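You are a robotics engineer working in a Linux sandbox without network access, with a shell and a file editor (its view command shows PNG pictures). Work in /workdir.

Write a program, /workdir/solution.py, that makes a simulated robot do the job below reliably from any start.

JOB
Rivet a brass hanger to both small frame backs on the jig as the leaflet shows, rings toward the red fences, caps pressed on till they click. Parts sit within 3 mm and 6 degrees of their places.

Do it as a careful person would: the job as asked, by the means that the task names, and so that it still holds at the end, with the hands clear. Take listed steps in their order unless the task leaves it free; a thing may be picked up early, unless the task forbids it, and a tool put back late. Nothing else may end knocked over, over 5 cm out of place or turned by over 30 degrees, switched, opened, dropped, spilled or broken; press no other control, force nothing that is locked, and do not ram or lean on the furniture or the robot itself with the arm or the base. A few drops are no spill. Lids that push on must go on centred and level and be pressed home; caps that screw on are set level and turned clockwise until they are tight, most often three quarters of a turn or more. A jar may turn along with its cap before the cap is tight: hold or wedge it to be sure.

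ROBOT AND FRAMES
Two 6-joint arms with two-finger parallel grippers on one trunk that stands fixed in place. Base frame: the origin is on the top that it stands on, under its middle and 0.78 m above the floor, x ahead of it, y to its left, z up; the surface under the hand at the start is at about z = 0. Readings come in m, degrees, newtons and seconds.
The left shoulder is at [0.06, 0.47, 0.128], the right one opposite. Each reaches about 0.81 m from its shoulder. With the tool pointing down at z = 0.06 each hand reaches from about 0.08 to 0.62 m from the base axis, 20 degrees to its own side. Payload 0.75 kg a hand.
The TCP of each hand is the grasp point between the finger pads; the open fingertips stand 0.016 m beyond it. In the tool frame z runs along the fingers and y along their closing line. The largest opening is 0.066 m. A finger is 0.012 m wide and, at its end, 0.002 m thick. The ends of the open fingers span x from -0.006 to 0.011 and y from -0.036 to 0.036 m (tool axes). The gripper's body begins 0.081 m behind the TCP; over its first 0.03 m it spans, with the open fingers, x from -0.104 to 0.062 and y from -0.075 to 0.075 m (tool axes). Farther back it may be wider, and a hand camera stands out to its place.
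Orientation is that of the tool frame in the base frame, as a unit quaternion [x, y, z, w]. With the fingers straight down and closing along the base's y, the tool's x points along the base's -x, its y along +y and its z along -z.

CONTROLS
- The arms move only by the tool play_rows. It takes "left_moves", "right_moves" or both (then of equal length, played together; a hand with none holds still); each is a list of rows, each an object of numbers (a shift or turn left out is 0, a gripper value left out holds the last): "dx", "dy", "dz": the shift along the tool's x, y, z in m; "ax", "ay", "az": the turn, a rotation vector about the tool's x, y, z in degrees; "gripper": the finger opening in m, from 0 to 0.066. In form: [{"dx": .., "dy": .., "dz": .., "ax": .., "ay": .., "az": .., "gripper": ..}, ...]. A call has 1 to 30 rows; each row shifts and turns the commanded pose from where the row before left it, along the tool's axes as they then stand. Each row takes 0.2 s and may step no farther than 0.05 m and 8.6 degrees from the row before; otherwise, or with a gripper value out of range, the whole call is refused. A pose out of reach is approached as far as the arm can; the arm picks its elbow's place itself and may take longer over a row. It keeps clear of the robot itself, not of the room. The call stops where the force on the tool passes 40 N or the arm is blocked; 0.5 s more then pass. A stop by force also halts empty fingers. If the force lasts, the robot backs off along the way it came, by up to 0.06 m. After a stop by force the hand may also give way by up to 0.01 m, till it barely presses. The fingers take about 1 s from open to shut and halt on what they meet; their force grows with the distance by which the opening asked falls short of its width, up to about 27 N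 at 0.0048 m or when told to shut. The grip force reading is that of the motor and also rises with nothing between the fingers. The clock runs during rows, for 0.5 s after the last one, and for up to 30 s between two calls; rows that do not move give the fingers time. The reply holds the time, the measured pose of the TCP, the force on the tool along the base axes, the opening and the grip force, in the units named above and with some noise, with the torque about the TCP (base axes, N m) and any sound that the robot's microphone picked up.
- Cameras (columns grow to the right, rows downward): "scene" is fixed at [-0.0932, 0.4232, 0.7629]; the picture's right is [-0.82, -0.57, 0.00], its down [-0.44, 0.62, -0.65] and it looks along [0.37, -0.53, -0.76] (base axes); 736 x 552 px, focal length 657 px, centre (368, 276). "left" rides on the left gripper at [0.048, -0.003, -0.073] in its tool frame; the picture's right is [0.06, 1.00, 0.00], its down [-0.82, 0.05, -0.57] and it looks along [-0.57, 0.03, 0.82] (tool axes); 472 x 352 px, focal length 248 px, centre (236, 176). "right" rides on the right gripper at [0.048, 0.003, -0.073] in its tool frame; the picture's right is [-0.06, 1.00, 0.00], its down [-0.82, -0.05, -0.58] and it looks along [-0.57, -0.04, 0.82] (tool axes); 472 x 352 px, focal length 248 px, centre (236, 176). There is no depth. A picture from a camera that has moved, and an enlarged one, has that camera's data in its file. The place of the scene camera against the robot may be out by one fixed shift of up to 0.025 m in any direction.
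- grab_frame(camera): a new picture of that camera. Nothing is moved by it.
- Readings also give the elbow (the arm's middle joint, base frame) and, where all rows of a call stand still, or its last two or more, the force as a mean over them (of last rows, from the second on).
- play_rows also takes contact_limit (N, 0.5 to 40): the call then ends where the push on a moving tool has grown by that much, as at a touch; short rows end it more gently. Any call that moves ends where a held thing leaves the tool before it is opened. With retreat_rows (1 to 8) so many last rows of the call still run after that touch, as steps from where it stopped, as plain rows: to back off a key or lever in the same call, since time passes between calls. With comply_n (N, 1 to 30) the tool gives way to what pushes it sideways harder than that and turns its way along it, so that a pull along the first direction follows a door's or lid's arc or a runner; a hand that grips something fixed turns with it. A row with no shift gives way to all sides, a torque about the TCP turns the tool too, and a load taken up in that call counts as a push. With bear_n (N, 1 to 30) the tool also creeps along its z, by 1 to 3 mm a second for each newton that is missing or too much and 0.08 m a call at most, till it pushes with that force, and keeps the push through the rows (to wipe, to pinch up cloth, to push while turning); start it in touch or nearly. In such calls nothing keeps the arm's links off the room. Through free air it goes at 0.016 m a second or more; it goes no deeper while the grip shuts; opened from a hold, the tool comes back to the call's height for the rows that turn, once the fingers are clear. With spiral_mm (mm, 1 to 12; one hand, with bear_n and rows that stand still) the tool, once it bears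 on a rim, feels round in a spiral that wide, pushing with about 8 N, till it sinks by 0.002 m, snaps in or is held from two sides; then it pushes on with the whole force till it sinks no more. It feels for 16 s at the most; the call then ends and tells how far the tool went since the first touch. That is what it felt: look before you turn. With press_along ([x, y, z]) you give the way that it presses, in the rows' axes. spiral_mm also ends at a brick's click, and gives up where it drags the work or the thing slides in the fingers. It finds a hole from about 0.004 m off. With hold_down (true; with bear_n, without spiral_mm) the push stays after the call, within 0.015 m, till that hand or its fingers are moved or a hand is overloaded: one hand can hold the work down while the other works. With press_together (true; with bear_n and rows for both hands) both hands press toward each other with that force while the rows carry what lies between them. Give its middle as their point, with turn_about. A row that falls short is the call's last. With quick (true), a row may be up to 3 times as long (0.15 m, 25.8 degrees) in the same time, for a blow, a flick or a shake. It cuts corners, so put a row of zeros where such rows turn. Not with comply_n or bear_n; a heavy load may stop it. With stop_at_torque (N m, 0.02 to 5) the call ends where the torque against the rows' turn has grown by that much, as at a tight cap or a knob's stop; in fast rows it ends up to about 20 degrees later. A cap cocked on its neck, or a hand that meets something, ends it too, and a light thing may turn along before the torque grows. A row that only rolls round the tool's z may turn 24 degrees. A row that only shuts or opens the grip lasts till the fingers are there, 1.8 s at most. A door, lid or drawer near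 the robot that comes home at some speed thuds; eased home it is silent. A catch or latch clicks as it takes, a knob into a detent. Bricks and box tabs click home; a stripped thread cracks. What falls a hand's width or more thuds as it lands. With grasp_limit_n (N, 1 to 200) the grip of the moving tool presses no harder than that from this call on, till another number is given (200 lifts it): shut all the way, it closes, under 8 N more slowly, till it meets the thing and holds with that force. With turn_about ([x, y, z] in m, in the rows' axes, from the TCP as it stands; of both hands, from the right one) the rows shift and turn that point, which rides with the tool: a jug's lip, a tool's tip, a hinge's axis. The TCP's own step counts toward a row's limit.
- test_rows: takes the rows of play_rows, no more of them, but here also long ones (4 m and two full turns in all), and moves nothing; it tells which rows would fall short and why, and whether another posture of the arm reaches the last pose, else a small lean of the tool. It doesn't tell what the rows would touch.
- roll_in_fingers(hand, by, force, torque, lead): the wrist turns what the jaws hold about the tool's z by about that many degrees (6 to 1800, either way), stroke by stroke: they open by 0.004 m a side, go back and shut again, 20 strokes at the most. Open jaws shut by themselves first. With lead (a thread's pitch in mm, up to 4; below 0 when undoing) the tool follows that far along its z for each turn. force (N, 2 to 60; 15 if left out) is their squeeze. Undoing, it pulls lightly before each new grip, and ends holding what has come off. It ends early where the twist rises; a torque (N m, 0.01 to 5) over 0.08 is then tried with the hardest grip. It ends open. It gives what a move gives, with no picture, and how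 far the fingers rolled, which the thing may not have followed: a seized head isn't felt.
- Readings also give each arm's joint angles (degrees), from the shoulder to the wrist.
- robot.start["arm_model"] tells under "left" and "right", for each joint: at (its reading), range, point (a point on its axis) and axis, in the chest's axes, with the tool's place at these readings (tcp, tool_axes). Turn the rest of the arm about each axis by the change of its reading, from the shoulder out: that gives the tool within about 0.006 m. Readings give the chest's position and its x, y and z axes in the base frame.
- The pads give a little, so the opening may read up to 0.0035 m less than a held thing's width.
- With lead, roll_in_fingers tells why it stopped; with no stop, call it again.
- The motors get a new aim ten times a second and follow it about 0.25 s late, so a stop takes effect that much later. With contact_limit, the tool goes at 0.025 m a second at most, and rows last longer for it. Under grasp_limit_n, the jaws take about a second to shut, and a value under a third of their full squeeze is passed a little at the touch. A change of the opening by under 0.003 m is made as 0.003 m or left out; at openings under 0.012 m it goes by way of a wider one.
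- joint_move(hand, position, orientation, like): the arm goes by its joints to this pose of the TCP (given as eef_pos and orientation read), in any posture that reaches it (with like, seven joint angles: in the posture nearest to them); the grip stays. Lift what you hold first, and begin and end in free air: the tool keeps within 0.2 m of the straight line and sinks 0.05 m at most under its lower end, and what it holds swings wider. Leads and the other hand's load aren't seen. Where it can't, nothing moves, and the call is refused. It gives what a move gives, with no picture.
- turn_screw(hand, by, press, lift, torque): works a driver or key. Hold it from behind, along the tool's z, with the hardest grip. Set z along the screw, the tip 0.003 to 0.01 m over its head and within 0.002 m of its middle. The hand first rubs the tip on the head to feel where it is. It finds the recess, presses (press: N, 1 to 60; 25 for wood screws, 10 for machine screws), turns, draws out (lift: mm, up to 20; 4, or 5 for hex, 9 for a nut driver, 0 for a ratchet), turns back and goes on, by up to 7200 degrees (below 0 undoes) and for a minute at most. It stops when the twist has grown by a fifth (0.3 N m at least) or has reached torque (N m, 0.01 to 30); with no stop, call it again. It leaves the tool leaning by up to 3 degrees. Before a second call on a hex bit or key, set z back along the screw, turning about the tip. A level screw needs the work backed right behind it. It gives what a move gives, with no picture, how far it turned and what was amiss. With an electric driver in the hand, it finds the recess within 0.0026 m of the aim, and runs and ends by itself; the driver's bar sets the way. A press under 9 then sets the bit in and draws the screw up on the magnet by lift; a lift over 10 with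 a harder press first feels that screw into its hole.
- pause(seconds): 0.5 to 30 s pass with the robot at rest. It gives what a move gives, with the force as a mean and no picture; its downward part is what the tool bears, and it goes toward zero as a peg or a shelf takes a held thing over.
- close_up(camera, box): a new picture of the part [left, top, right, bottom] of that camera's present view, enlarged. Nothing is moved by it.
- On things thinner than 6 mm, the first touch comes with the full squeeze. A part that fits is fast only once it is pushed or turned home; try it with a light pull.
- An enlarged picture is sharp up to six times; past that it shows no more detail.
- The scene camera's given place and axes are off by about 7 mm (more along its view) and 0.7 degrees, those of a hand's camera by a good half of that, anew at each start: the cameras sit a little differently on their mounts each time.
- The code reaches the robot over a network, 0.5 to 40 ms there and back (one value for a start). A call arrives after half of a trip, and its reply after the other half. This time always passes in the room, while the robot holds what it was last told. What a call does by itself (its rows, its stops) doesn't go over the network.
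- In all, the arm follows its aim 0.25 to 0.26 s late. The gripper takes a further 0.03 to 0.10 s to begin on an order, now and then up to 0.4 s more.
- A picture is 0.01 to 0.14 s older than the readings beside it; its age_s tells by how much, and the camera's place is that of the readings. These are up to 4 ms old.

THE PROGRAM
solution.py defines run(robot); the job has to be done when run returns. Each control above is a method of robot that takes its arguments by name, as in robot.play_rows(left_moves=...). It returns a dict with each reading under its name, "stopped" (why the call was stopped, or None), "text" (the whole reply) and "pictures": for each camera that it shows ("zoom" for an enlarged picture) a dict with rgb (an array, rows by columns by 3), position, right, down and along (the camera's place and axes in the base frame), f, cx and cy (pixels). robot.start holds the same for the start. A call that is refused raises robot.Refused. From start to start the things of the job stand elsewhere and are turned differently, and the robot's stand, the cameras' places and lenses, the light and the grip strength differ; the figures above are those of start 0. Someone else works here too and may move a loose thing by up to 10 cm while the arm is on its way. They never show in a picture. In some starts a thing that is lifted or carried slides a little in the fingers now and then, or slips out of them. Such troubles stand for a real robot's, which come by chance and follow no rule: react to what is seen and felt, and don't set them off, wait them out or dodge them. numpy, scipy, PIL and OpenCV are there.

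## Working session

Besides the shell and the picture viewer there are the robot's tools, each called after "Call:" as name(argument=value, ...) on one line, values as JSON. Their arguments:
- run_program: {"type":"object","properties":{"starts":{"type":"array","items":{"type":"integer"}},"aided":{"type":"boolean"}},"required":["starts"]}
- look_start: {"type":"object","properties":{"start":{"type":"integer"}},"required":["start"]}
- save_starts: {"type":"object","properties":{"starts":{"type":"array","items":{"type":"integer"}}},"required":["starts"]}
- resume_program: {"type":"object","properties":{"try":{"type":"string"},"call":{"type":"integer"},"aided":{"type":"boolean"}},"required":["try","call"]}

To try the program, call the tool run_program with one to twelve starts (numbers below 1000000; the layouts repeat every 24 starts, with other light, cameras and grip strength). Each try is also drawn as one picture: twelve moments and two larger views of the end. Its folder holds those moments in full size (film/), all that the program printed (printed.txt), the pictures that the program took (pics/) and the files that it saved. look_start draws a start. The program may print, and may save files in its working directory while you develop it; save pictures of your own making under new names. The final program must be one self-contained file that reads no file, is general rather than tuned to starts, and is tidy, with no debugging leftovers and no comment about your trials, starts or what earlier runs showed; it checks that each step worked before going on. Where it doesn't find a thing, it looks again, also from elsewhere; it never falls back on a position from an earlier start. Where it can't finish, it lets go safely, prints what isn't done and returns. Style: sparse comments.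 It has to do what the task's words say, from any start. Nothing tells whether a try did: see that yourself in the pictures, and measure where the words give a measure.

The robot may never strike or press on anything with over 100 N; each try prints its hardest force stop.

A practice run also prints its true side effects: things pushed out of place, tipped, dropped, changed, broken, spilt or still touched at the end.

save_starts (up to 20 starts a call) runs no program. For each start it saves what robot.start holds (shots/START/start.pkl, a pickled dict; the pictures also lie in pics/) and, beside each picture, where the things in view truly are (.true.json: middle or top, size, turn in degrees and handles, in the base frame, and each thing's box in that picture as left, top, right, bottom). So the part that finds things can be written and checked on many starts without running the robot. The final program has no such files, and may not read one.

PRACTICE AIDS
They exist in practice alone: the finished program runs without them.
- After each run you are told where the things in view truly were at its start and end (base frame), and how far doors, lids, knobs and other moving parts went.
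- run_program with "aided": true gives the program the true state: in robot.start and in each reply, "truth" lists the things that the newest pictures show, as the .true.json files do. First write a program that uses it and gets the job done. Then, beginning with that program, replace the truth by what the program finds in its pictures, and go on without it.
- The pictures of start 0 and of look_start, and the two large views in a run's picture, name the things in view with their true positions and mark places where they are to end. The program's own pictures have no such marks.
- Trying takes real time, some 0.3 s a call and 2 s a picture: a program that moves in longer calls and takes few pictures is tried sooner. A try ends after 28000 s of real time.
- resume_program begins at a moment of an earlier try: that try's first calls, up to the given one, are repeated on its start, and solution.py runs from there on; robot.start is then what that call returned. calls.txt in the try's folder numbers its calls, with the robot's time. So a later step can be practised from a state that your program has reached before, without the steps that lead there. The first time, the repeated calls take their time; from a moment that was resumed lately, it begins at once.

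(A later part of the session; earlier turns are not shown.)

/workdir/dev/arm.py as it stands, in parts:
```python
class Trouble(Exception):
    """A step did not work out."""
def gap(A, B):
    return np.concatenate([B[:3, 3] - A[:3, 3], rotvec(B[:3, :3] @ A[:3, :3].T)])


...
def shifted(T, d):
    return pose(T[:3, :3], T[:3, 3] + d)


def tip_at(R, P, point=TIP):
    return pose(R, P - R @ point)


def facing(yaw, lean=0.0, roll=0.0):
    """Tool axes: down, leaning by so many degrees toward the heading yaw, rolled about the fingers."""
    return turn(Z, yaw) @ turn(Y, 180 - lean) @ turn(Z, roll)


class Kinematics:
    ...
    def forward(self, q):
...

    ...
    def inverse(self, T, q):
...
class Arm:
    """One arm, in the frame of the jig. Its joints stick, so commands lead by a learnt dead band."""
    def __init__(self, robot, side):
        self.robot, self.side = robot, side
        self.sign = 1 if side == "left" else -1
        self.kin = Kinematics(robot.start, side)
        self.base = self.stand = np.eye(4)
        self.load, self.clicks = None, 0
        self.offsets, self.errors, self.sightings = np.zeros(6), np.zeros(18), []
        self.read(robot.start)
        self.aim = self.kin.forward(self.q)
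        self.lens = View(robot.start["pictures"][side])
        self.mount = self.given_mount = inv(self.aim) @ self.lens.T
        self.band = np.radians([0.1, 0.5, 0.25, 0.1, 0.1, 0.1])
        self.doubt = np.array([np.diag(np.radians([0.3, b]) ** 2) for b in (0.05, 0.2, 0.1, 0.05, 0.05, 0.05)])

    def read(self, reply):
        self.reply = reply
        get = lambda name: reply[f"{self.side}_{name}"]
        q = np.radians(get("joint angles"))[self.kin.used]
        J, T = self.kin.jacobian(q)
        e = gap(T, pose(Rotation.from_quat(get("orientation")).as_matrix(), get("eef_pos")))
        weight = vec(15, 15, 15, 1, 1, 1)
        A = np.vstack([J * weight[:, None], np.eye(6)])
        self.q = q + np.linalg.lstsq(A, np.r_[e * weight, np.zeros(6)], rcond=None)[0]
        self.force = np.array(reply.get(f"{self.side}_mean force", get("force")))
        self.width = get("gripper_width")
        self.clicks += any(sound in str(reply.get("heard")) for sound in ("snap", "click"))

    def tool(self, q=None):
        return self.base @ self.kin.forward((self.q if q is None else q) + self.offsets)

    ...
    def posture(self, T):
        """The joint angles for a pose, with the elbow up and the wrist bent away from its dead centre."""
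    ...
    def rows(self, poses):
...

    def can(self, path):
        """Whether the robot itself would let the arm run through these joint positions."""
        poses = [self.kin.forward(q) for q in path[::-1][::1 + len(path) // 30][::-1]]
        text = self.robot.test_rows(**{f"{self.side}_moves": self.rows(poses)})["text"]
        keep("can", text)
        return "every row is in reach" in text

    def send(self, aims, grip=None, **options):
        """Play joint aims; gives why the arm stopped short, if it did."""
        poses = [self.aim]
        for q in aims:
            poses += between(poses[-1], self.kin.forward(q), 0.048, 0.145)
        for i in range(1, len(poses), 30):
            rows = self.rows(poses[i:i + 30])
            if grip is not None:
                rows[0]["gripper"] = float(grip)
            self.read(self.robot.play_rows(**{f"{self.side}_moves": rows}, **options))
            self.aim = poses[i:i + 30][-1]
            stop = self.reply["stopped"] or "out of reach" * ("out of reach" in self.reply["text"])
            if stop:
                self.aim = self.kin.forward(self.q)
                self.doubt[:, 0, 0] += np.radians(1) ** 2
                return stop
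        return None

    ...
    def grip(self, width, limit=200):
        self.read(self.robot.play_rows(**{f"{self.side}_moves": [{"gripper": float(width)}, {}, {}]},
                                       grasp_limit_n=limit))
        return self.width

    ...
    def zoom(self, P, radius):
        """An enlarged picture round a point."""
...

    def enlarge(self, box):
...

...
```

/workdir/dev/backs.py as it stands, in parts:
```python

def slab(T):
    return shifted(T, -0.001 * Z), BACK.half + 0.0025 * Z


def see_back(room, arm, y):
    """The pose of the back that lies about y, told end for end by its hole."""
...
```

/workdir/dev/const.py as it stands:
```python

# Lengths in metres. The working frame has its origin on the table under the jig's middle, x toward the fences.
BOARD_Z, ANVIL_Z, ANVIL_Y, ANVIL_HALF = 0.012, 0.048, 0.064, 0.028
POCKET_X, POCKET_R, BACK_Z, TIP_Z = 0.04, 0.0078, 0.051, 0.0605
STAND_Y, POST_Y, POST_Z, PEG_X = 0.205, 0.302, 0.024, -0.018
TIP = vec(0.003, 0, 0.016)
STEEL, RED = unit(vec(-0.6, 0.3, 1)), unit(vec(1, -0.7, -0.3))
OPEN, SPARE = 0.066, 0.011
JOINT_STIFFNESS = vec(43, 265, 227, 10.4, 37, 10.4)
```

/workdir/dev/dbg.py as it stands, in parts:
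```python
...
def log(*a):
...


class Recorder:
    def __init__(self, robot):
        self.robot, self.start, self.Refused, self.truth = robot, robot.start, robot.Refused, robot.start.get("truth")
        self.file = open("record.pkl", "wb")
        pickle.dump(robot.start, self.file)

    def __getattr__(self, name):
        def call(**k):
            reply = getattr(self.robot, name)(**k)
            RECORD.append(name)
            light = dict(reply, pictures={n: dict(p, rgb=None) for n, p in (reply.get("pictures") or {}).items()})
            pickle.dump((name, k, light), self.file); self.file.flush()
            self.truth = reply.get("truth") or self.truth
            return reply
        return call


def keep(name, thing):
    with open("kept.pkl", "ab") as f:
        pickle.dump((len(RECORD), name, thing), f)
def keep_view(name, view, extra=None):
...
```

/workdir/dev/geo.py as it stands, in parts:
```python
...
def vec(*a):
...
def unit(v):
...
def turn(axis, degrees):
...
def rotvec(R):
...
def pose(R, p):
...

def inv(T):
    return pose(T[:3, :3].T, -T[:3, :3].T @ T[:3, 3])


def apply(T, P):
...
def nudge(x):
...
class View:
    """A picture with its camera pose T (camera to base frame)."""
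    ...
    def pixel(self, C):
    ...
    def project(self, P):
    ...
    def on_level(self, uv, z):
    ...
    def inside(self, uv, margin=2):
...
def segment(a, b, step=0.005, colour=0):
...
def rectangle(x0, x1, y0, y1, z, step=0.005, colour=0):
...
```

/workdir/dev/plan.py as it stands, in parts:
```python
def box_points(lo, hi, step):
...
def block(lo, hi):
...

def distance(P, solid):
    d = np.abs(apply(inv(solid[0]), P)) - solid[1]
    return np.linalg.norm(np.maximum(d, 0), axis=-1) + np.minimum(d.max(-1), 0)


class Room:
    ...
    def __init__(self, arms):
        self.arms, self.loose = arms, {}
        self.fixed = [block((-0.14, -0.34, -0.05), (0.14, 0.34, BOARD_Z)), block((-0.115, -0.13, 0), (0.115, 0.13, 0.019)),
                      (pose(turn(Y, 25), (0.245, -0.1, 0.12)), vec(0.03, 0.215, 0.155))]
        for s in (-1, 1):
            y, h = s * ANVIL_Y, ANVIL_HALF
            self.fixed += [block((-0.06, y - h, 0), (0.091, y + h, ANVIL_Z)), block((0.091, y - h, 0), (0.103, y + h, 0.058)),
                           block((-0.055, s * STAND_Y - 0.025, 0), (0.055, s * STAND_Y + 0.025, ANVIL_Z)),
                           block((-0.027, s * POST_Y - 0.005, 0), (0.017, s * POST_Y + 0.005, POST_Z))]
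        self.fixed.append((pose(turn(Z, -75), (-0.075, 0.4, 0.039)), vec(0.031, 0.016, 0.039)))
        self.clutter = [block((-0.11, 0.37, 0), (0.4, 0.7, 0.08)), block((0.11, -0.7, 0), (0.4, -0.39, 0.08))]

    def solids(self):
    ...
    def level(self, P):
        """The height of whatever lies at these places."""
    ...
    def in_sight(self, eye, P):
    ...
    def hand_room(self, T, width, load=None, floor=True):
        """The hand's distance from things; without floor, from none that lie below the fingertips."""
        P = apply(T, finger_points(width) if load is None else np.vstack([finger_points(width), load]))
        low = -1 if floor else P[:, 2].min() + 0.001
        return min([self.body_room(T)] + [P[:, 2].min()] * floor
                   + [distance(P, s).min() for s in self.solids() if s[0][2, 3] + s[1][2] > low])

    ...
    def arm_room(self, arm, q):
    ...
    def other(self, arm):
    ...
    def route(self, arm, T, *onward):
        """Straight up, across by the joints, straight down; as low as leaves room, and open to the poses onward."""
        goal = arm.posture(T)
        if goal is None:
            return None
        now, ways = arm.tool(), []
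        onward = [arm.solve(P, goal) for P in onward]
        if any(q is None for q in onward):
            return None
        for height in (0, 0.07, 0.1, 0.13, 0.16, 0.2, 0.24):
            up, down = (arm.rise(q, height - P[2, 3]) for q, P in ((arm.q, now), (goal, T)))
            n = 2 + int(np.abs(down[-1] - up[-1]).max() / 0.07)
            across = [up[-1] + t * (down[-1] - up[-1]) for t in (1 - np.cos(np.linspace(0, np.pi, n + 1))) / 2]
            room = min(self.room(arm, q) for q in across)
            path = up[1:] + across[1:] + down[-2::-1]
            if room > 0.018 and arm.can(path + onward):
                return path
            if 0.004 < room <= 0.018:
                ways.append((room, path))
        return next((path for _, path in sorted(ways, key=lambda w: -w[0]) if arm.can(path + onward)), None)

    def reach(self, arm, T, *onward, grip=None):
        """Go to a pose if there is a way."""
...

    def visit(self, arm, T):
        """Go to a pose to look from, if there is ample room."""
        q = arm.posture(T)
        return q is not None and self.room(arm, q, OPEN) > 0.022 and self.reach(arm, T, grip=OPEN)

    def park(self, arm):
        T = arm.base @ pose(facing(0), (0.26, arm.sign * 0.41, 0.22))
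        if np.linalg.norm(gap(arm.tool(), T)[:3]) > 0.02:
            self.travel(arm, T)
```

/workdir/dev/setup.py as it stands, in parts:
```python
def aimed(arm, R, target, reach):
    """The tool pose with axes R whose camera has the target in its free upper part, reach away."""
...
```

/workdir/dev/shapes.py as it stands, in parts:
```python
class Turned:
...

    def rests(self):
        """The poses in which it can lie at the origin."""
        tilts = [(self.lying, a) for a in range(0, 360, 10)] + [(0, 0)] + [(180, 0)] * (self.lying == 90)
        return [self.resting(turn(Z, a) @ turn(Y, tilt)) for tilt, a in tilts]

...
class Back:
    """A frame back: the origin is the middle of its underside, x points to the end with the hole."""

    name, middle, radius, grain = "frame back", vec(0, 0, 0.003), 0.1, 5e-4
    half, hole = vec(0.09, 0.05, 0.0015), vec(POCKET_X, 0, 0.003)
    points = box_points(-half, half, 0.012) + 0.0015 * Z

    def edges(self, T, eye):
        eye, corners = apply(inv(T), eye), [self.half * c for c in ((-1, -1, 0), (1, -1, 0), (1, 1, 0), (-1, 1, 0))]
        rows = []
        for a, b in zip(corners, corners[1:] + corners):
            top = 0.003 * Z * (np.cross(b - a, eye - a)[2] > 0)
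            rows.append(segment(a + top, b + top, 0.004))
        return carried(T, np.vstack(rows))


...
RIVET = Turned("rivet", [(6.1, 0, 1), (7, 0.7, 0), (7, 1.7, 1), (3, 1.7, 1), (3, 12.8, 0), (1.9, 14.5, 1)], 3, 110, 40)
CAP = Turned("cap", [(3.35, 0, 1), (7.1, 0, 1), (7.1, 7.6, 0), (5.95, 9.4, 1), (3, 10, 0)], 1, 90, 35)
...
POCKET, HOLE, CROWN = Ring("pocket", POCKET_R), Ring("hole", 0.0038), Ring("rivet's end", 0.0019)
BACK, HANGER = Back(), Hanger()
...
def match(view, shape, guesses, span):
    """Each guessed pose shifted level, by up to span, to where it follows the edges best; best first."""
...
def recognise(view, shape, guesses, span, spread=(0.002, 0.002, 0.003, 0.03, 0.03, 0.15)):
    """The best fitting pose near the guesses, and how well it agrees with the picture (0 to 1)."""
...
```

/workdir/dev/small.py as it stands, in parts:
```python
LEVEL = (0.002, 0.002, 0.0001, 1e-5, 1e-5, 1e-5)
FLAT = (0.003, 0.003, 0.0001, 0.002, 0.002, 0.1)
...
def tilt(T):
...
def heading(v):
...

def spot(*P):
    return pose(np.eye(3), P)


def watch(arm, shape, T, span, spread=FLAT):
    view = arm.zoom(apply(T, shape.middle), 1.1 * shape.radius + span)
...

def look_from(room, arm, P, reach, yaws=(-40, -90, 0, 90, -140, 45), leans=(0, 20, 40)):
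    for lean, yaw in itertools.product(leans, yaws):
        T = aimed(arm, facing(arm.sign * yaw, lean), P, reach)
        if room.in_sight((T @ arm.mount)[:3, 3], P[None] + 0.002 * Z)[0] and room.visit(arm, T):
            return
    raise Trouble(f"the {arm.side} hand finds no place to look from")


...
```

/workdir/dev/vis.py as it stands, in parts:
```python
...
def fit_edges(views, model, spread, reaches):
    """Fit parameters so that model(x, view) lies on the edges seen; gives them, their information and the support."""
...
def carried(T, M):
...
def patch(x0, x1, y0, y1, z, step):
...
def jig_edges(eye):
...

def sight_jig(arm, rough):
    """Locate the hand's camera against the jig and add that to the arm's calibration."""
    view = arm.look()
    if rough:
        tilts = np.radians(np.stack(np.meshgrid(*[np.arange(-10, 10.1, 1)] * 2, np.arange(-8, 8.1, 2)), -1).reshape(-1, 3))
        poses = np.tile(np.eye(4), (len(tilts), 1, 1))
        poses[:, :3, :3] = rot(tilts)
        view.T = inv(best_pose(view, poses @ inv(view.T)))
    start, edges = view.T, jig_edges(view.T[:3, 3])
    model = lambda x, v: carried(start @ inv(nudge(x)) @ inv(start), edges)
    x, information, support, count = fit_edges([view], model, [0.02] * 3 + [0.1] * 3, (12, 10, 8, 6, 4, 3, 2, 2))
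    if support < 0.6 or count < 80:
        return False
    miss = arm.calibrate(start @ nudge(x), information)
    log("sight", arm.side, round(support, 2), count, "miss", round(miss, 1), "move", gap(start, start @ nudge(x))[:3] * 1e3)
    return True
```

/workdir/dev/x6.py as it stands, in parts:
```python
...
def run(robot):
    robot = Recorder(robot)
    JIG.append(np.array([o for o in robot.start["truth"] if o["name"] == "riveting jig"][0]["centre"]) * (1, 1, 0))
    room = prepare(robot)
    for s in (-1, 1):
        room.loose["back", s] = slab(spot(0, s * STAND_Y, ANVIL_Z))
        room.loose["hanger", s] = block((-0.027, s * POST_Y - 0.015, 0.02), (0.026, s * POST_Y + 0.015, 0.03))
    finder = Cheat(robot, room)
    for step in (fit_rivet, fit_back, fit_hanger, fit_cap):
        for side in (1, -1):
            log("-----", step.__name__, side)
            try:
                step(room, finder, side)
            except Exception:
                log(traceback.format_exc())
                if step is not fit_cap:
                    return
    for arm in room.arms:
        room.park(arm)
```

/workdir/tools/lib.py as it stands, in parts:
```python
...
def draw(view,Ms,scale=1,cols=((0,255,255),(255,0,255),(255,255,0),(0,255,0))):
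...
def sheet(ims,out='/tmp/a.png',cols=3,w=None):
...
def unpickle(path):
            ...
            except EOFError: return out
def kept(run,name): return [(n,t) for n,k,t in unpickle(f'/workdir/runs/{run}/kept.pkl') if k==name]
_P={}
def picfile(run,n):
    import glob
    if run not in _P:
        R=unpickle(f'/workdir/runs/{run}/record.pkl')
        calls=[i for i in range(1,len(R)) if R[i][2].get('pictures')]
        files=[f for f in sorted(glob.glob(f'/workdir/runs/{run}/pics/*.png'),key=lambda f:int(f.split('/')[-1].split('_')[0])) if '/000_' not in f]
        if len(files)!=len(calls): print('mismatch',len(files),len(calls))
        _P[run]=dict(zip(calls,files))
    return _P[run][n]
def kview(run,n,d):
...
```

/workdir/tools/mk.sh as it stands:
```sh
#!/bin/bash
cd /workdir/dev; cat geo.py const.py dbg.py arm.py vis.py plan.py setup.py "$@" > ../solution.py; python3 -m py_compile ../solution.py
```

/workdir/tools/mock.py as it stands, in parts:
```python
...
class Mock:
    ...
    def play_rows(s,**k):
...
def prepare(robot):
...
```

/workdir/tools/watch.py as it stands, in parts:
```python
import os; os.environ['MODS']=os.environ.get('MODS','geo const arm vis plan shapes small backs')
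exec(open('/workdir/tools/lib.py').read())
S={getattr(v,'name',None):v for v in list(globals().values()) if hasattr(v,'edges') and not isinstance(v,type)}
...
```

```bash
cd /workdir; python3 - <<'E'
import re
def sub(f,a,b):
    s=open(f).read(); assert s.count(a)==1,(f,a,s.count(a)); open(f,'w').write(s.replace(a,b))
sub('dev/arm.py','''    def can(self, path):
        """Whether the robot itself would let the arm run through these joint positions."""
        poses = [self.kin.forward(q) for q in path[::-1][::1 + len(path) // 30][::-1]]
''','''    def can(self, path, onward):
        """Whether the robot itself would let the arm run through these joint positions, with leeway at the onward ones."""
        leeway = [shifted(self.kin.forward(q), 0.006 * (d - Z / 2)) for q in onward for d in (X, Y, -X, -Y)]
        poses = [self.kin.forward(q) for q in path[::-1][::1 + len(path) // (30 - len(leeway))][::-1]] + leeway
''')
sub('dev/plan.py','arm.can(path + onward):\n','arm.can(path, onward):\n')
sub('dev/plan.py','if arm.can(path + onward))','if arm.can(path, onward))')
sub('dev/const.py','STEEL, RED = unit(vec(-0.6, 0.3, 1)), unit(vec(1, -0.7, -0.3))','STEEL, RED, WOOD = unit(vec((-0.6, 0.3, 1), (1, -0.7, -0.3), (1, -0.25, -0.4)))')
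sub('dev/shapes.py','''        rows = []
        for a, b in zip(corners, corners[1:] + corners):
            top = 0.003 * Z * (np.cross(b - a, eye - a)[2] > 0)
            rows.append(segment(a + top, b + top, 0.004))
''','''        rows = []
        for a, b in zip(corners, corners[1:] + corners):
            top = 0.003 * Z * (np.cross(b - a, eye - a)[2] > 0)
            if top.any() or not sharp:
                rows.append(segment(a + top, b + top, 0.004, WOOD))
''')
sub('dev/shapes.py','''    points = box_points(-half, half, 0.012) + 0.0015 * Z

    def edges(self, T, eye):
''','''    points = box_points(-half, half, 0.012) + 0.0015 * Z

    def edges(self, T, eye, sharp=False):
        """The outline; sharp leaves out the sides whose face shows, where the edge is seen double."""
''')
E
cat >> dev/shapes.py <<'E'
E
cat > /tmp/t23.py <<'E'
import os; os.environ['MODS']='geo const arm vis plan shapes small backs'
exec(open('/workdir/tools/lib.py').read())
def fit_back_pose(wide, near, T):
    sharp, hole = recognise(near, HOLE, [T @ spot(*BACK.hole)], 0.008, LEVEL)
    T = tip_at(T[:3, :3], hole[:3, 3], BACK.hole)
    for whole, reaches in ((True, (10, 8, 6, 4, 3)), (False, (3, 2, 2))):
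        rim, sides = HOLE.edges(spot(*BACK.hole), None), BACK.edges(np.eye(4), apply(inv(T), wide.T[:3, 3]), not whole)
        x, _, support, _ = fit_edges([wide, near], lambda x, v: carried(T @ nudge(x), sides if v is wide else rim), (0.005,)*3+(0.03,0.1,0.1), reaches)
        T = T @ nudge(x)
    return sharp, support, T
ims=[]
for run in ('020_start0','020_start7','020_start2'):
    K=[(n,t) for n,k,t in unpickle(f'/workdir/runs/{run}/kept.pkl') if k=='watch']
    R=unpickle(f'/workdir/runs/{run}/record.pkl')
    jig=np.array([o for o in R[0]['truth'] if o['name']=='riveting jig'][0]['centre'])*(1,1,0)
    for (n,(d,e)),(n2,(d2,e2)) in zip(K,K[1:]):
        if e[0]=='frame back' and e2[0]=='hole' and e[1][2,3]>0.052:
            wide,near=kview(run,n,d),kview(run,n2,d2)
            sharp,sup,T=fit_back_pose(wide,near,e[1])
            tr=min((o for o in R[n][2]['truth'] if 'back' in o['name']),key=lambda o:np.linalg.norm(o['centre']-jig-T[:3,3]))
            print(run,n,round(sharp,2),round(sup,2),'new',(apply(T,0.0015*Z)-tr['centre']+jig)*1e3,'old',(apply(e[1],0.0015*Z)-tr['centre']+jig)*1e3,np.degrees(rotvec(T[:3,:3])),tr['tilt'],tr['yaw'])
E
python3 /tmp/t23.py
```

```text
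020_start0 197 0.92 0.72 new [ 0.45 -1.3   0.29] old [ 0.48 -1.31  0.3 ] [ 1.11  8.36 -0.2 ] 8 -90.0
020_start0 200 0.9 0.79 new [ 0.27 -1.25  0.2 ] old [ 0.19 -1.2   0.14] [0.32 8.72 0.03] 9 -90.0
020_start0 279 0.87 0.77 new [-0.42 -0.29 -6.19] old [-3.18  1.22 -1.66] [-0.56  8.43 -0.13] 8 -90.0
020_start0 282 0.86 0.82 new [-0.64 -0.71 -6.06] old [-4.09  1.71 -0.57] [-2.64  7.18 -0.59] 8 -90.0
020_start0 292 0.8 0.76 new [-0.73 -0.28 -7.29] old [-5.19  3.21 -0.25] [-2.69  8.03 -1.46] 8 -91.0
020_start0 299 0.83 0.79 new [-0.86 -0.4  -8.3 ] old [-5.3   3.52 -0.31] [-3.58  7.81 -1.71] 9 -91.0
020_start0 311 0.88 0.8 new [-1.15 -0.05 -8.89] old [ 3.1   3.47 -2.22] [-4.35  6.72 -0.99] 8 -91.0
020_start7 143 0.92 0.76 new [-0.79 -2.06 -0.42] old [-1.   -0.66 -0.9 ] [-0.13  8.4   0.16] 8 -90.0
020_start7 146 0.93 0.75 new [-0.43 -1.65 -0.55] old [-0.66 -0.35 -0.98] [0.72 7.32 0.2 ] 7 -90.0
020_start7 156 0.94 0.8 new [-1.1  -1.9  -0.57] old [-1.29 -0.59 -1.01] [1.31 6.81 0.93] 7 -89.0
020_start7 163 0.92 0.75 new [-0.39 -2.23 -0.7 ] old [-0.53 -1.01 -1.03] [0.79 7.55 0.1 ] 7 -90.0
020_start2 148 0.91 0.81 new [1.4  0.27 2.1 ] old [1.27 0.34 1.99] [ 0.97  8.77 -0.11] 9 -90.0
020_start2 151 0.84 0.81 new [ 1.37 -0.11  2.47] old [1.23 0.02 2.32] [0.09 8.74 0.25] 9 -90.0
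020_start2 222 0.92 0.72 new [-0.09  2.65  0.89] old [-0.22  1.32  0.41] [-0.11  7.87 -0.4 ] 8 -91.0
020_start2 225 0.92 0.71 new [0.73 1.82 0.54] old [0.59 0.65 0.15] [-0.62  7.84 -0.1 ] 8 -90.0
```

```bash
cd /workdir; cat >> /tmp/t23.py <<'E'
            if (run[-1],n) in (('0',279),('0',311),('7',143),('2',222)):
                ims.append(draw(wide,[BACK.edges(T,wide.T[:3,3],True)[::2],jig_edges(wide.T[:3,3])[::2],rectangle(-.055,.055,-.23,-.18,.048),rectangle(-.055,.055,.18,.23,.048)],3)[:620,150:1300])
sheet(ims,cols=2,w=900)
E
python3 /tmp/t23.py >/dev/null
```

```text
(no output)
```

View /tmp/a.png

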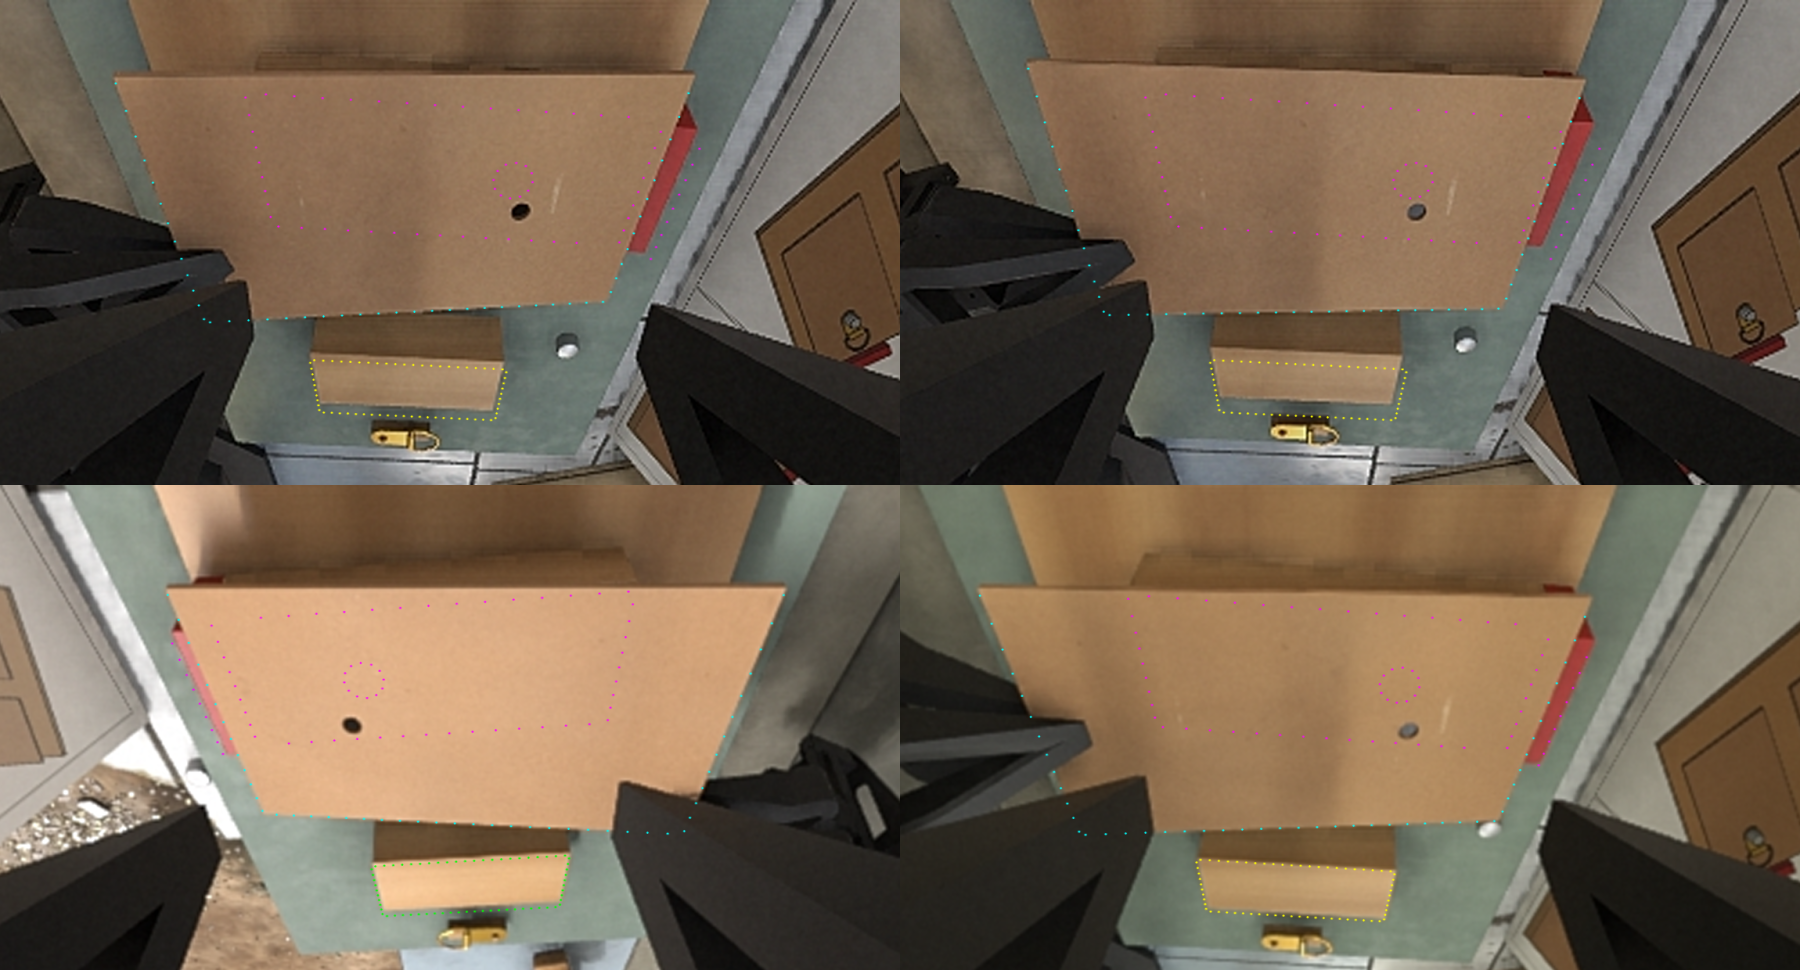

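```bash
cd /workdir; grep "left offsets\|resync left" runs/020_start0/log.txt | cut -c1-200; grep "left offsets" runs/020_start{2,7}/log.txt| cut -c1-220;python3 - <<'E'
import os; os.environ['MODS']='geo const arm vis plan shapes small backs'
exec(open('/workdir/tools/lib.py').read())
for run,ns in (('020_start0',(261,274,280,290,298,310,311)),('020_start7',(225,)),('020_start2',(211,222,230))):
    R=unpickle(f'/workdir/runs/{run}/record.pkl')
    for i in ns:
        while 'left_joint angles' not in R[i][2]: i-=1
        r=R[i][2]; print(run,i,r['left_joint angles'],r['left_eef_pos'],r['left_force'],r['left_moment'])
K=[(n,t) for n,k,t in unpickle(f'/workdir/runs/020_start0/kept.pkl') if k=='watch' and n in(279,311)]
for n,(d,e) in K: print(d['T'][:3,3]*1e3, np.degrees(rotvec(d['T'][:3,:3])))
E
```

```text
[59] left offsets [-0.07 -0.1   0.03  2.45  0.08 -3.15] mount [-2.2   0.74 -0.17] [ 0.28 -0.11  0.01] base [278.2  -64.71  -1.06] [-0.05 -0.05  0.64] band [0.09 0.46 0.23 0.09 0.1  0.1 ]
[61] resync left [ 1.4   1.15 -0.88 -1.31  1.08  1.6 ]
[111] resync left [ 1.31  1.4  -0.93 -1.3   0.4   1.24]
[179] resync left [ 0.14 -1.12  0.21  0.33 -0.38  0.27]
[184] resync left [ 0.73  1.07 -0.47 -1.03  0.59  0.38]
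[194] resync left [ 0.24  0.9  -0.36 -0.23  0.42 -0.21]
[259] resync left [-0.11 -1.3   0.14  0.26 -0.18 -0.03]
runs/020_start2/log.txt:[62] left offsets [-0.07  0.12  0.15 -0.09  0.24 -0.16] mount [-1.8  -0.18  1.48] [ 0.05 -0.1  -0.05] base [284.21 -59.46  -1.49] [-0.12 -0.14 -0.1 ] band [0.1  0.42 0.22 0.08 0.09 0.1 ]
runs/020_start7/log.txt:[66] left offsets [ 0.06 -0.18 -0.12 -1.88 -0.75 -1.2 ] mount [ 1.62 -0.03  0.9 ] [-0.07 -0.06 -0.03] base [344.08 -55.88   1.17] [-0.07  0.35 -0.51] band [0.1  0.53 0.22 0.08 0.09 0.09]
020_start0 261 [63.8, 36.5, 0.0, 42.3, 6.4, 83.6, -23.7] [0.2967, -0.061, 0.2025] [7.7, -15.9, 4.3] [0.12, 0.02, 0.01]
020_start0 274 [63.7, 36.1, 0.0, 42.5, 6.4, 83.5, -23.7] [0.2968, -0.0599, 0.2059] [2.5, -5.3, 0.0] [0.01, -0.04, 0.02]
020_start0 278 [63.7, 35.9, 0.0, 42.5, 6.4, 83.5, -23.7] [0.297, -0.0597, 0.2073] [1.0, -4.8, -0.2] [-0.03, 0.01, 0.02]
020_start0 288 [63.7, 35.8, 0.0, 42.5, 6.4, 83.5, -23.7] [0.2972, -0.0595, 0.2087] [1.6, -3.2, 1.2] [-0.01, 0.0, 0.0]
020_start0 298 [63.7, 35.7, 0.0, 42.5, 6.4, 83.5, -23.7] [0.2971, -0.0595, 0.2095] [0.5, -1.5, 0.1] [0.02, -0.01, 0.0]
020_start0 310 [63.7, 35.6, 0.0, 42.5, 6.4, 83.5, -23.7] [0.2973, -0.0593, 0.2104] [0.4, -0.8, 0.0] [0.0, 0.0, 0.02]
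020_start0 310 [63.7, 35.6, 0.0, 42.5, 6.4, 83.5, -23.7] [0.2973, -0.0593, 0.2104] [0.4, -0.8, 0.0] [0.0, 0.0, 0.02]
020_start7 225 [57.4, 51.1, 0.0, 16.3, 11.8, 97.7, -28.5] [0.3475, -0.0554, 0.1968] [1.5, -2.5, 1.7] [0.13, 0.16, -0.05]
020_start2 211 [62.4, 36.8, 0.0, 42.3, 8.9, 83.8, -26.5] [0.3014, -0.0585, 0.2005] [-4.7, 8.9, -2.3] [0.19, 0.0, 0.02]
020_start2 221 [62.5, 37.2, 0.0, 41.8, 9.0, 83.8, -26.6] [0.3013, -0.0602, 0.1996] [-2.5, 3.5, -1.7] [-0.01, -0.04, 0.03]
020_start2 230 [62.5, 37.3, 0.0, 41.8, 9.0, 83.8, -26.6] [0.3012, -0.0605, 0.1992] [-1.4, 2.5, -1.3] [-0.02, -0.01, 0.02]
[  6.66  69.35 258.64] [125.51   3.88   0.47]
[  6.66  69.35 258.64] [125.51   3.88   0.47]
```

```bash
cd /workdir; python3 - <<'E'
import os; os.environ['MODS']='geo const arm vis plan shapes small backs'
exec(open('/workdir/tools/lib.py').read())
R=unpickle(f'/workdir/runs/020_start0/record.pkl')
class Rb: start=R[0]
arms={s:Arm(Rb,s) for s in('left','right')}
k=0
for i,(n,kw,r) in enumerate(R[1:],1):
    if 'left_joint angles' in r:
        for a in arms.values(): a.read(r)
    elif r.get('pictures'):
        p=list(r['pictures'].values())[0]; a=arms[kw['camera']]
        v=View(dict(p,rgb=np.zeros((2,2,3))))
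        if k==0: print({x:y for x,y in p.items()}, r.keys())
        k+=1
        if k%4==0:
            e=gap(a.kin.forward(a.q),v.T@inv(a.given_mount)); q=a.kin.inverse(v.T@inv(a.given_mount),a.q)
            print(i,n,kw['camera'],e[:3]*1e3,np.degrees(e[3:]),np.degrees(q-a.q))
E
```

```text
{'position': array([ 0.22, -0.1 ,  0.32]), 'right': array([ 0.06,  1.  , -0.  ]), 'down': array([ 0.82, -0.05,  0.57]), 'along': array([ 0.57, -0.04, -0.82]), 'f': 248.1, 'cx': 236.0, 'cy': 176.0, 'age_s': 0.044, 'rgb': None} dict_keys(['stopped', 'text', 'taken', 'truth', 'pictures'])
10 grab_frame right [ 0.96  0.24 -0.28] [ 0.01 -0.01  0.05] [-0.09  0.14 -0.14  0.01 -0.01 -0.14]
25 grab_frame right [-0.36  0.92 -1.15] [ 0.03  0.06 -0.01] [-0.01  0.33 -0.16 -0.05 -0.06  0.22]
42 grab_frame left [-0.16  0.69 -0.32] [-0.08  0.02  0.01] [-0.04 -0.47  0.92  0.05 -0.51 -0.01]
55 grab_frame left [0.28 0.16 0.35] [-0.02 -0.04  0.01] [-0.03 -0.01 -0.05 -0.01  0.03 -0.01]
74 close_up left [0.53 0.71 0.31] [0.05 0.11 0.01] [-0.1  -0.19  0.16  0.06 -0.09 -0.15]
94 close_up left [-0.39  0.82 -0.49] [-0.04  0.01 -0.02] [-0.03 -0.13  0.29  0.03 -0.19 -0.05]
109 close_up left [-0.02  1.1  -0.11] [-0.04  0.01  0.02] [-0.07 -0.29  0.54  0.03 -0.28 -0.03]
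126 close_up right [ 0.5  -0.22  0.09] [-0.04 -0.07  0.1 ] [ 0.01  0.01 -0.07 -0.1   0.01 -0.02]
144 close_up right [0.7  0.1  0.15] [ 0.01 -0.03  0.04] [-0.03  0.07 -0.17 -0.06  0.07 -0.05]
164 close_up right [1.18 0.43 0.44] [ 0.04 -0.02  0.03] [-0.1   0.14 -0.32  0.01  0.14 -0.14]
180 grab_frame left [ 0.52  1.14 -0.03] [-0.09 -0.02 -0.  ] [-0.18 -0.18  0.24  0.03 -0.15 -0.18]
197 grab_frame right [1.25 0.63 0.02] [0.1  0.01 0.01] [-0.11  0.39 -0.73  0.05  0.24 -0.12]
206 close_up right [1.21 0.68 0.07] [0.11 0.   0.02] [-0.11  0.39 -0.73  0.05  0.23 -0.13]
220 grab_frame right [1.12 0.64 0.15] [ 0.07 -0.04  0.04] [-0.07  0.19 -0.21  0.03 -0.06 -0.11]
231 close_up right [ 1.43  0.69 -0.08] [ 0.09 -0.03 -0.06] [-0.12  0.24 -0.21  0.05 -0.11 -0.05]
244 close_up right [1.22 0.7  0.28] [ 0.11 -0.05  0.02] [-0.09  0.19 -0.23  0.05 -0.07 -0.1 ]
262 close_up left [ 0.48  1.14 -0.44] [-0.09  0.03  0.  ] [-0.13 -0.4   0.82  0.11 -0.47 -0.17]
283 close_up left [ 0.13  1.05 -0.4 ] [-0.11  0.04  0.04] [-0.09 -0.44  0.88  0.1  -0.51 -0.09]
293 close_up left [-0.13  1.27 -0.28] [-0.05  0.07  0.02] [-0.08 -0.46  0.88  0.11 -0.43 -0.09]
300 close_up left [ 0.14  1.51 -0.51] [-0.03  0.05  0.03] [-0.11 -0.5   0.99  0.08 -0.49 -0.11]
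312 close_up left [ 0.18  1.38 -0.05] [-0.09  0.07 -0.01] [-0.12 -0.47  0.85  0.14 -0.41 -0.16]
```

```bash
cd /workdir; cat > tools/sub.py <<'E'
def sub(f,a,b):
    f='/workdir/dev/'+f; s=open(f).read(); assert s.count(a)==1,(f,a,s.count(a)); open(f,'w').write(s.replace(a,b))
def subdef(f,name,new):
    """replace a whole top-level def/class or method"""
    import ast
    p='/workdir/dev/'+f; s=open(p).read()
    ns=[n for n in ast.walk(ast.parse(s)) if isinstance(n,(ast.FunctionDef,ast.ClassDef)) and n.name==name]
    assert len(ns)==1,(f,name,len(ns))
    L=s.split('\n'); L[ns[0].lineno-1:ns[0].end_lineno]=new.strip('\n').split('\n'); open(p,'w').write('\n'.join(L))
E
python3 - <<'E'
exec(open('/workdir/tools/sub.py').read())
sub('arm.py','self.load, self.clicks = None, 0','self.pair, self.load, self.clicks = [self], None, 0')
sub('arm.py','''    def tool(self, q=None):''','''    def play(self, rows, **options):
        """Both arms take in the reply, for an idle arm creeps too."""
        reply = self.robot.play_rows(**{f"{self.side}_moves": rows}, **options)
        for arm in self.pair:
            arm.read(reply)
        return reply

    def tool(self, q=None):''')
sub('arm.py','''            self.read(self.robot.play_rows(**{f"{self.side}_moves": rows}, **options))
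            self.aim = poses[i:i + 30][-1]
            stop = self.reply["stopped"] or "out of reach" * ("out of reach" in self.reply["text"])
''','''            reply = self.play(rows)
            self.aim = poses[i:i + 30][-1]
            stop = reply["stopped"] or "out of reach" * ("out of reach" in reply["text"])
''')
sub('arm.py','def send(self, aims, grip=None, **options):','def send(self, aims, grip=None):')
sub('arm.py','''        self.read(self.robot.play_rows(**{f"{self.side}_moves": [{"gripper": float(width)}, {}, {}]},
                                       grasp_limit_n=limit))
''','''        self.play([{"gripper": float(width)}, {}, {}], grasp_limit_n=limit)
''')
sub('arm.py','        self.reply = reply\n','')
sub('plan.py','''        self.arms, self.loose = arms, {}
''','''        self.arms, self.loose, self.trail, self.decoys = arms, {}, None, []
        for arm in arms:
            arm.pair = arms
''')
sub('plan.py','''        self.clutter = [''','''        self.stacks = [block((0.03, y - 0.015, 0), (0.085, y + 0.015, 0.063)) for y in (-ANVIL_Y, ANVIL_Y)]
        for s in (-1, 1):
            self.loose["back", s] = slab(spot(0, s * STAND_Y, ANVIL_Z))
            self.loose["hanger", s] = block((-0.027, s * POST_Y - 0.015, 0.02), (0.026, s * POST_Y + 0.015, 0.03))
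        self.clutter = [''')
sub('plan.py','for s in self.solids() if s[0][2, 3] + s[1][2] > low])','for s in self.solids() + self.stacks * floor if s[0][2, 3] + s[1][2] > low])')
sub('plan.py','''def distance(P, solid):''','''def slab(T):
    return T @ spot(0, 0, -0.001), BACK.half + 0.0025 * Z


def distance(P, solid):''')
sub('plan.py','''    def park(self, arm):
        T = arm.base @ pose(facing(0), (0.26, arm.sign * 0.41, 0.22))
        if np.linalg.norm(gap(arm.tool(), T)[:3]) > 0.02:
''','''    def park(self, arm):
        T = arm.base @ pose(facing(0), (0.26, arm.sign * 0.41, 0.22))
        if np.linalg.norm(gap(arm.tool(), T)[:3]) > 0.025:
''')
sub('backs.py','''def slab(T):
    return shifted(T, -0.001 * Z), BACK.half + 0.0025 * Z


''','')
sub('small.py','''def spot(*P):
    return pose(np.eye(3), P)


''','')
sub('geo.py','''def inv(T):''','''def spot(*P):
    return pose(np.eye(3), P)


def inv(T):''')
sub('vis.py','def sight_jig(arm, rough):','def sight_jig(arm, rough, in_sight=None):')
sub('vis.py','''    model = lambda x, v: carried(start''','''    if in_sight:
        edges = edges[in_sight(start[:3, 3], edges[:, :3] + 0.0005 * Z)]
    model = lambda x, v: carried(start''')
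sub('shapes.py','''    def rests(self):
        """The poses in which it can lie at the origin."""
        tilts = [(self.lying, a) for a in range(0, 360, 10)]''','''    def rests(self, step=10):
        """The poses in which it can lie at the origin."""
        tilts = [(self.lying, a) for a in range(0, 360, step)]''')
sub('shapes.py','''    def rests(self):
        return [tip_at(turn(Z, a), np.zeros(3), self.middle * (1, 1, 0)) for a in range(0, 360, 6)]''','''    def rests(self, step=10):
        return [tip_at(turn(Z, a), np.zeros(3), self.middle * (1, 1, 0)) for a in range(0, 360, step // 2)]''')
subdef('small.py','look_from','''
def look_at(room, P, reach, arms=None, yaws=(-40, -90, 0, 90, -140, 45)):
    """Bring the nearest camera that can get there over a place; gives its arm."""
    for arm in sorted(arms or room.arms, key=lambda arm: np.linalg.norm(arm.tool()[:3, 3] - P)):
        for lean, yaw in itertools.product((0, 20, 40), yaws):
            T = aimed(arm, facing(arm.sign * yaw, lean), P, reach)
            if room.in_sight((T @ arm.mount)[:3, 3], P[None] + 0.002 * Z)[0] and room.visit(arm, T):
                return arm
    raise Trouble("there is no place to look from")
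''')
subdef('plan.py','visit','''
    def visit(self, arm, T):
        """Go to a pose to look from, if there is ample room."""
        q = arm.posture(T)
        if q is None or min(self.hand_room(T, OPEN), self.arm_room(arm, q)) < 0.022:
            return False
        self.park(self.other(arm))
        return self.reach(arm, T, grip=OPEN)
''')
E
cat > dev/search.py <<'E'


def floors(room, view, C):
    """Where the line of sight through C meets something that a part could lie on."""
    P = np.array([view.on_level(view.project(C), z + 0.006) - 0.006 * Z for z in FLOORS])
    around = room.level(P[:, None] + 0.004 * vec(X, Y, -X, -Y))
    return P[np.any(np.abs(around - np.maximum(P[:, 2:], 0)) < 0.002, 1)]


def identify(room, arm, shape, C, span):
    """How a part near C lies and how sure that is; not at all where another kind of part fits better."""
    view = arm.zoom(C, 1.1 * shape.radius + span)
    places = floors(room, view, C)
    if not len(places):
        return 0, None
    kinds = [shape] + [kind for kind in (RIVET, CAP) if kind is not shape and shape is not HANGER]
    fits = [max((recognise(view, kind, [shifted(rest, P) for rest in kind.rests()], span, FLAT) for P in places),
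                key=lambda f: f[0]) for kind in kinds]
    keep_view("watch", view, (shape.name, fits[0][1], fits[0][0]))
    log("identify", shape.name, np.round([f[0] for f in fits], 2), apply(fits[0][1], shape.middle) * 1e3, round(tilt(fits[0][1])), truth_near(arm.robot, C))
    return fits[0][0] * (fits[0][0] >= fits[-1][0]), fits[0][1]


def scan(room, view, shape):
    """The places at which a picture seems to show a part, the likeliest first."""
    P = patch(-0.3, 0.3, -0.52, 0.52, 0, 0.04)
    P[:, 2] = room.level(P)
    near = view.inside(view.project(P), -25) & (P[:, 2] < 0.07) & (np.linalg.norm(P - view.T[:3, 3], axis=1) < 0.36)
    rests, places = shape.rests(20), []
    found = [f for place in P[near] for f in match(view, shape, [shifted(T, place) for T in rests], 0.023)]
    for score, T in sorted(found, key=lambda f: -f[0]):
        C = apply(T, shape.middle)
        if all(np.linalg.norm(view.project(C) - view.project(D)) > 22 for _, D in places):
            places.append((score, C))
    keep_view("scan", view, (shape.name, places[:8]))
    return places


class Search:
    """Looks over the bench bit by bit, always where most of the likely places are still unseen."""

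    def __init__(self, room, focus, spread):
        self.room, self.tried = room, set()
        P = patch(-0.26, 0.24, -0.48, 0.48, 0, 0.015)
        P[:, 2] = room.level(P) + 0.005
        self.cells = P[P[:, 2] < 0.07]
        self.weight = np.exp(-0.5 * (((self.cells[:, :2] - focus[:2]) / spread) ** 2).sum(1)) + 0.002

    def covered(self, arm, T, sight):
        u, v = (arm.lens.pixel(apply(inv(T @ arm.mount), self.cells)) / arm.lens.size).T
        return sight & (np.abs(u - 0.5) < 0.47) & (v > 0.04) & (v < np.where(np.abs(u - 0.5) < 0.13, 0.46, 0.31))

    def advance(self):
        """Go to the next place to look from; gives the arm that is there."""
        options = []
        for eye in patch(-0.2, 0.16, -0.4, 0.4, 0.25, 0.06):
            sight = (np.linalg.norm((self.cells - eye)[:, :2], axis=1) < 0.2) & self.room.in_sight(eye, self.cells)
            for arm, yaw, lean in itertools.product(self.room.arms, range(0, 360, 45), (-10, 10)):
                key, T = (arm.side, *eye, yaw, lean), tip_at(facing(yaw, lean), eye, arm.mount[:3, 3])
                if key not in self.tried and arm.sign * eye[1] > -0.02:
                    options.append((self.weight @ self.covered(arm, T, sight), key, arm, T, sight))
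        for _, key, arm, T, sight in sorted(options, key=lambda o: -o[0]):
            self.tried.add(key)
            if self.room.visit(arm, T):
                self.weight[self.covered(arm, arm.tool(), sight)] *= 0.03
                return arm
        raise Trouble("there is no place left to look from")

    def find(self, shape, skip):
        """The pose of a part, other than one at the places to skip."""
        doubtful = []
        for k in range(24):
            arm = self.advance()
            log("survey", arm.side, (arm.tool() @ arm.mount)[:3, 3] * 1e3, round(heading(-arm.tool()[:3, 0])))
            w, h = arm.lens.size * 0.53
            views = [arm.enlarge((x, 0, x + w, h)) for x in (0, arm.lens.size[0] - w)]
            places = sorted((p for view in views for p in scan(self.room, view, shape)), key=lambda p: -p[0])
            places = [p for p in places if all(np.hypot(*(p[1] - P)[:2]) > r for P, r in skip)]
            log("   ", [(round(float(s), 2), truth_near(arm.robot, C)) for s, C in places[:5]])
            for rough, C in places[:4]:
                score, T = identify(self.room, arm, shape, C, 0.005) if rough > 0.12 else (0, None)
                if score > 0.5:
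                    return T
                if score > 0.28:
                    doubtful.append((score, C))
            if doubtful and (k % 3 == 2 or max(score for score, _ in doubtful) > 0.4):
                C = doubtful.pop(np.argmax([score for score, _ in doubtful]))[1]
                score, T = identify(self.room, look_at(self.room, C, 0.13), shape, C, 0.008)
                if score > 0.36:
                    return T
                skip = skip + [(C, 0.006)]
        raise Trouble(f"no {shape.name} is to be found")
E
cat >> dev/dbg.py <<'E'


SEEN = {}
def truth_near(robot, C):
    if not robot.start.get("truth"):
        return ""
    jig = np.array([o for o in robot.start["truth"] if o["name"] == "riveting jig"][0]["centre"]) * (1, 1, 0)
    things = [(np.linalg.norm((np.array(o["centre"]) - jig - C)[:2]), o) for o in robot.seen.values() if o["name"] in ("press rivet", "rivet cap", "brass hanger")]
    d, o = min(things, key=lambda t: t[0], default=(1, None))
    return f"{o['name'].split()[1]} z{o['centre'][2] * 1e3:.0f} t{o['tilt']} d{d * 1e3:.0f}" if d < 0.015 else "-"
E
python3 - <<'E'
exec(open('/workdir/tools/sub.py').read())
sub('dbg.py','''        self.file = open("record.pkl", "wb")
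''','''        self.file, self.seen = open("record.pkl", "wb"), {}
''')
sub('dbg.py','''            self.truth = reply.get("truth") or self.truth
''','''            self.truth = reply.get("truth") or self.truth
            for o in reply.get("truth") or []:
                self.seen = {k: v for k, v in self.seen.items() if k[0] != o["name"] or np.linalg.norm(np.subtract(k[1], o["centre"])) > 0.01}
                self.seen[o["name"], tuple(o["centre"])] = o
            if reply.get("stopped") or reply.get("heard"):
                log("REPLY", reply.get("stopped"), reply.get("heard"))
''')
sub('const.py','TIP = vec','FLOORS = (-0.007, 0, BOARD_Z, 0.018, ANVIL_Z, BACK_Z)\nTIP = vec')
E
cat > dev/x7.py <<'E'


def run(robot):
    robot = Recorder(robot)
    room = prepare(robot)
    for shape, x, spread in ((RIVET, -0.07, 0.08), (CAP, 0.12, 0.04)):
        skip = []
        for side in (-1, 1):
            log("-----", shape.name, side)
            t = time.process_time()
            try:
                T = Search(room, vec(x, 0.25 * side), vec(spread, 0.12)).find(shape, skip)
                C = apply(T, shape.middle)
                log("FOUND", C * 1e3, round(tilt(T)), truth_near(robot, C), round(time.process_time() - t))
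                skip.append((C, 0.015))
            except Exception:
                log(traceback.format_exc())
E
cat tools/mock.py | head -60; sed -i 's/plan.py setup.py/shapes.py plan.py setup.py/' tools/mk.sh; tools/mk.sh small.py search.py x7.py
```

```text
"""Smoke test: perfect arms, vision returns what is expected."""
import sys,os,pickle,json,glob,time
os.makedirs('/tmp/mock',exist_ok=True); os.chdir('/tmp/mock')
exec(compile(open('/workdir/solution.py').read(),'/workdir/solution.py','exec'))
st=int(sys.argv[1]); JX=0.335 if st in(7,9,12,19) else 0.285
class Mock:
    class Refused(Exception): pass
    def __init__(s):
        s.start=pickle.load(open(f'/workdir/shots/{st}/start.pkl','rb')); s.state=dict(s.start); s.k={};s.q={}
        things={}
        for f in glob.glob(f'/workdir/shots/{st}/pics/*.true.json'):
            d=json.load(open(f))
            for o in (d if isinstance(d,list) else d['things']): things[o['name'],tuple(o['centre'])]=o
        s.start['truth']=s.state['truth']=list(things.values())
        for side in ('left','right'):
            a=Arm(s,side); s.k[side]=a.kin; s.q[side]=a.q
    def play_rows(s,**k):
        for side in s.k:
            rows=k.get(side+'_moves')
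            if not rows: continue
            assert len(rows)<=30
            kin=s.k[side]; T=kin.forward(s.q[side])
            for r in rows:
                T=T@nudge(np.r_[[r.get(n,0) for n in('dx','dy','dz')],np.radians([r.get(n,0) for n in('ax','ay','az')])])
                s.q[side]=kin.inverse(T,s.q[side])
                if 'gripper' in r:
                    assert 0<=r['gripper']<=.066
                    s.state[side+'_gripper_width']=r['gripper'] or G[0]-0.001
            j=np.zeros(7); j[kin.used]=np.degrees(s.q[side])
            s.state.update({side+'_joint angles':j,side+'_eef_pos':T[:3,3],side+'_orientation':Rotation.from_matrix(T[:3,:3]).as_quat()})
        return dict(s.state,stopped=None,text='click' if CL[0] else '')
    def test_rows(s,**k): return dict(text='every row is in reach')
    def pause(s,**k): return dict(s.state,stopped=None,text='')
    def grab_frame(s,camera): return s.start
    def close_up(s,camera,box): return dict(pictures=dict(zoom=s.start['pictures'][camera]))
G=[0]; CL=[0]; HEAD={1:0,-1:180}
_g=girth
def girth(*a): G[0]=_g(*a); return G[0]
_t=take_back
def take_back(*a): G[0]=0.003; return _t(*a)
_p=Arm.press
def press(s,*a): CL[0]=1; r=_p(s,*a); CL[0]=0; return r
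Arm.press=press
def recognise(view,shape,guesses,span,spread=None):
    up=[T for T in guesses if T[2,2]>.99]
    return 0.8,(up or guesses)[len(up)//2 if shape is BACK else 0]
_s=see_back
def see_back(room,arm,y): _s(room,arm,y); return pose(turn(Z,HEAD[arm.sign]),(0,y,ANVIL_Z))
_w=swing_back
def swing_back(room,arm,T,goal,angle): _w(room,arm,T,goal,angle); HEAD[arm.sign]+=angle
def prepare(robot):
    room=Room([Arm(robot,'left'),Arm(robot,'right')])
    for a in room.arms: a.base=pose(np.eye(3),(-JX,0.06,0)); a.band*=0.01; a.learn=lambda *a:None
    for a in room.arms: room.park(a)
    return room
keep=keep_view=lambda *a:None
if len(sys.argv)>2: exec(open(sys.argv[2]).read())
t=time.time(); run(Mock()); print('time',time.time()-t)
```

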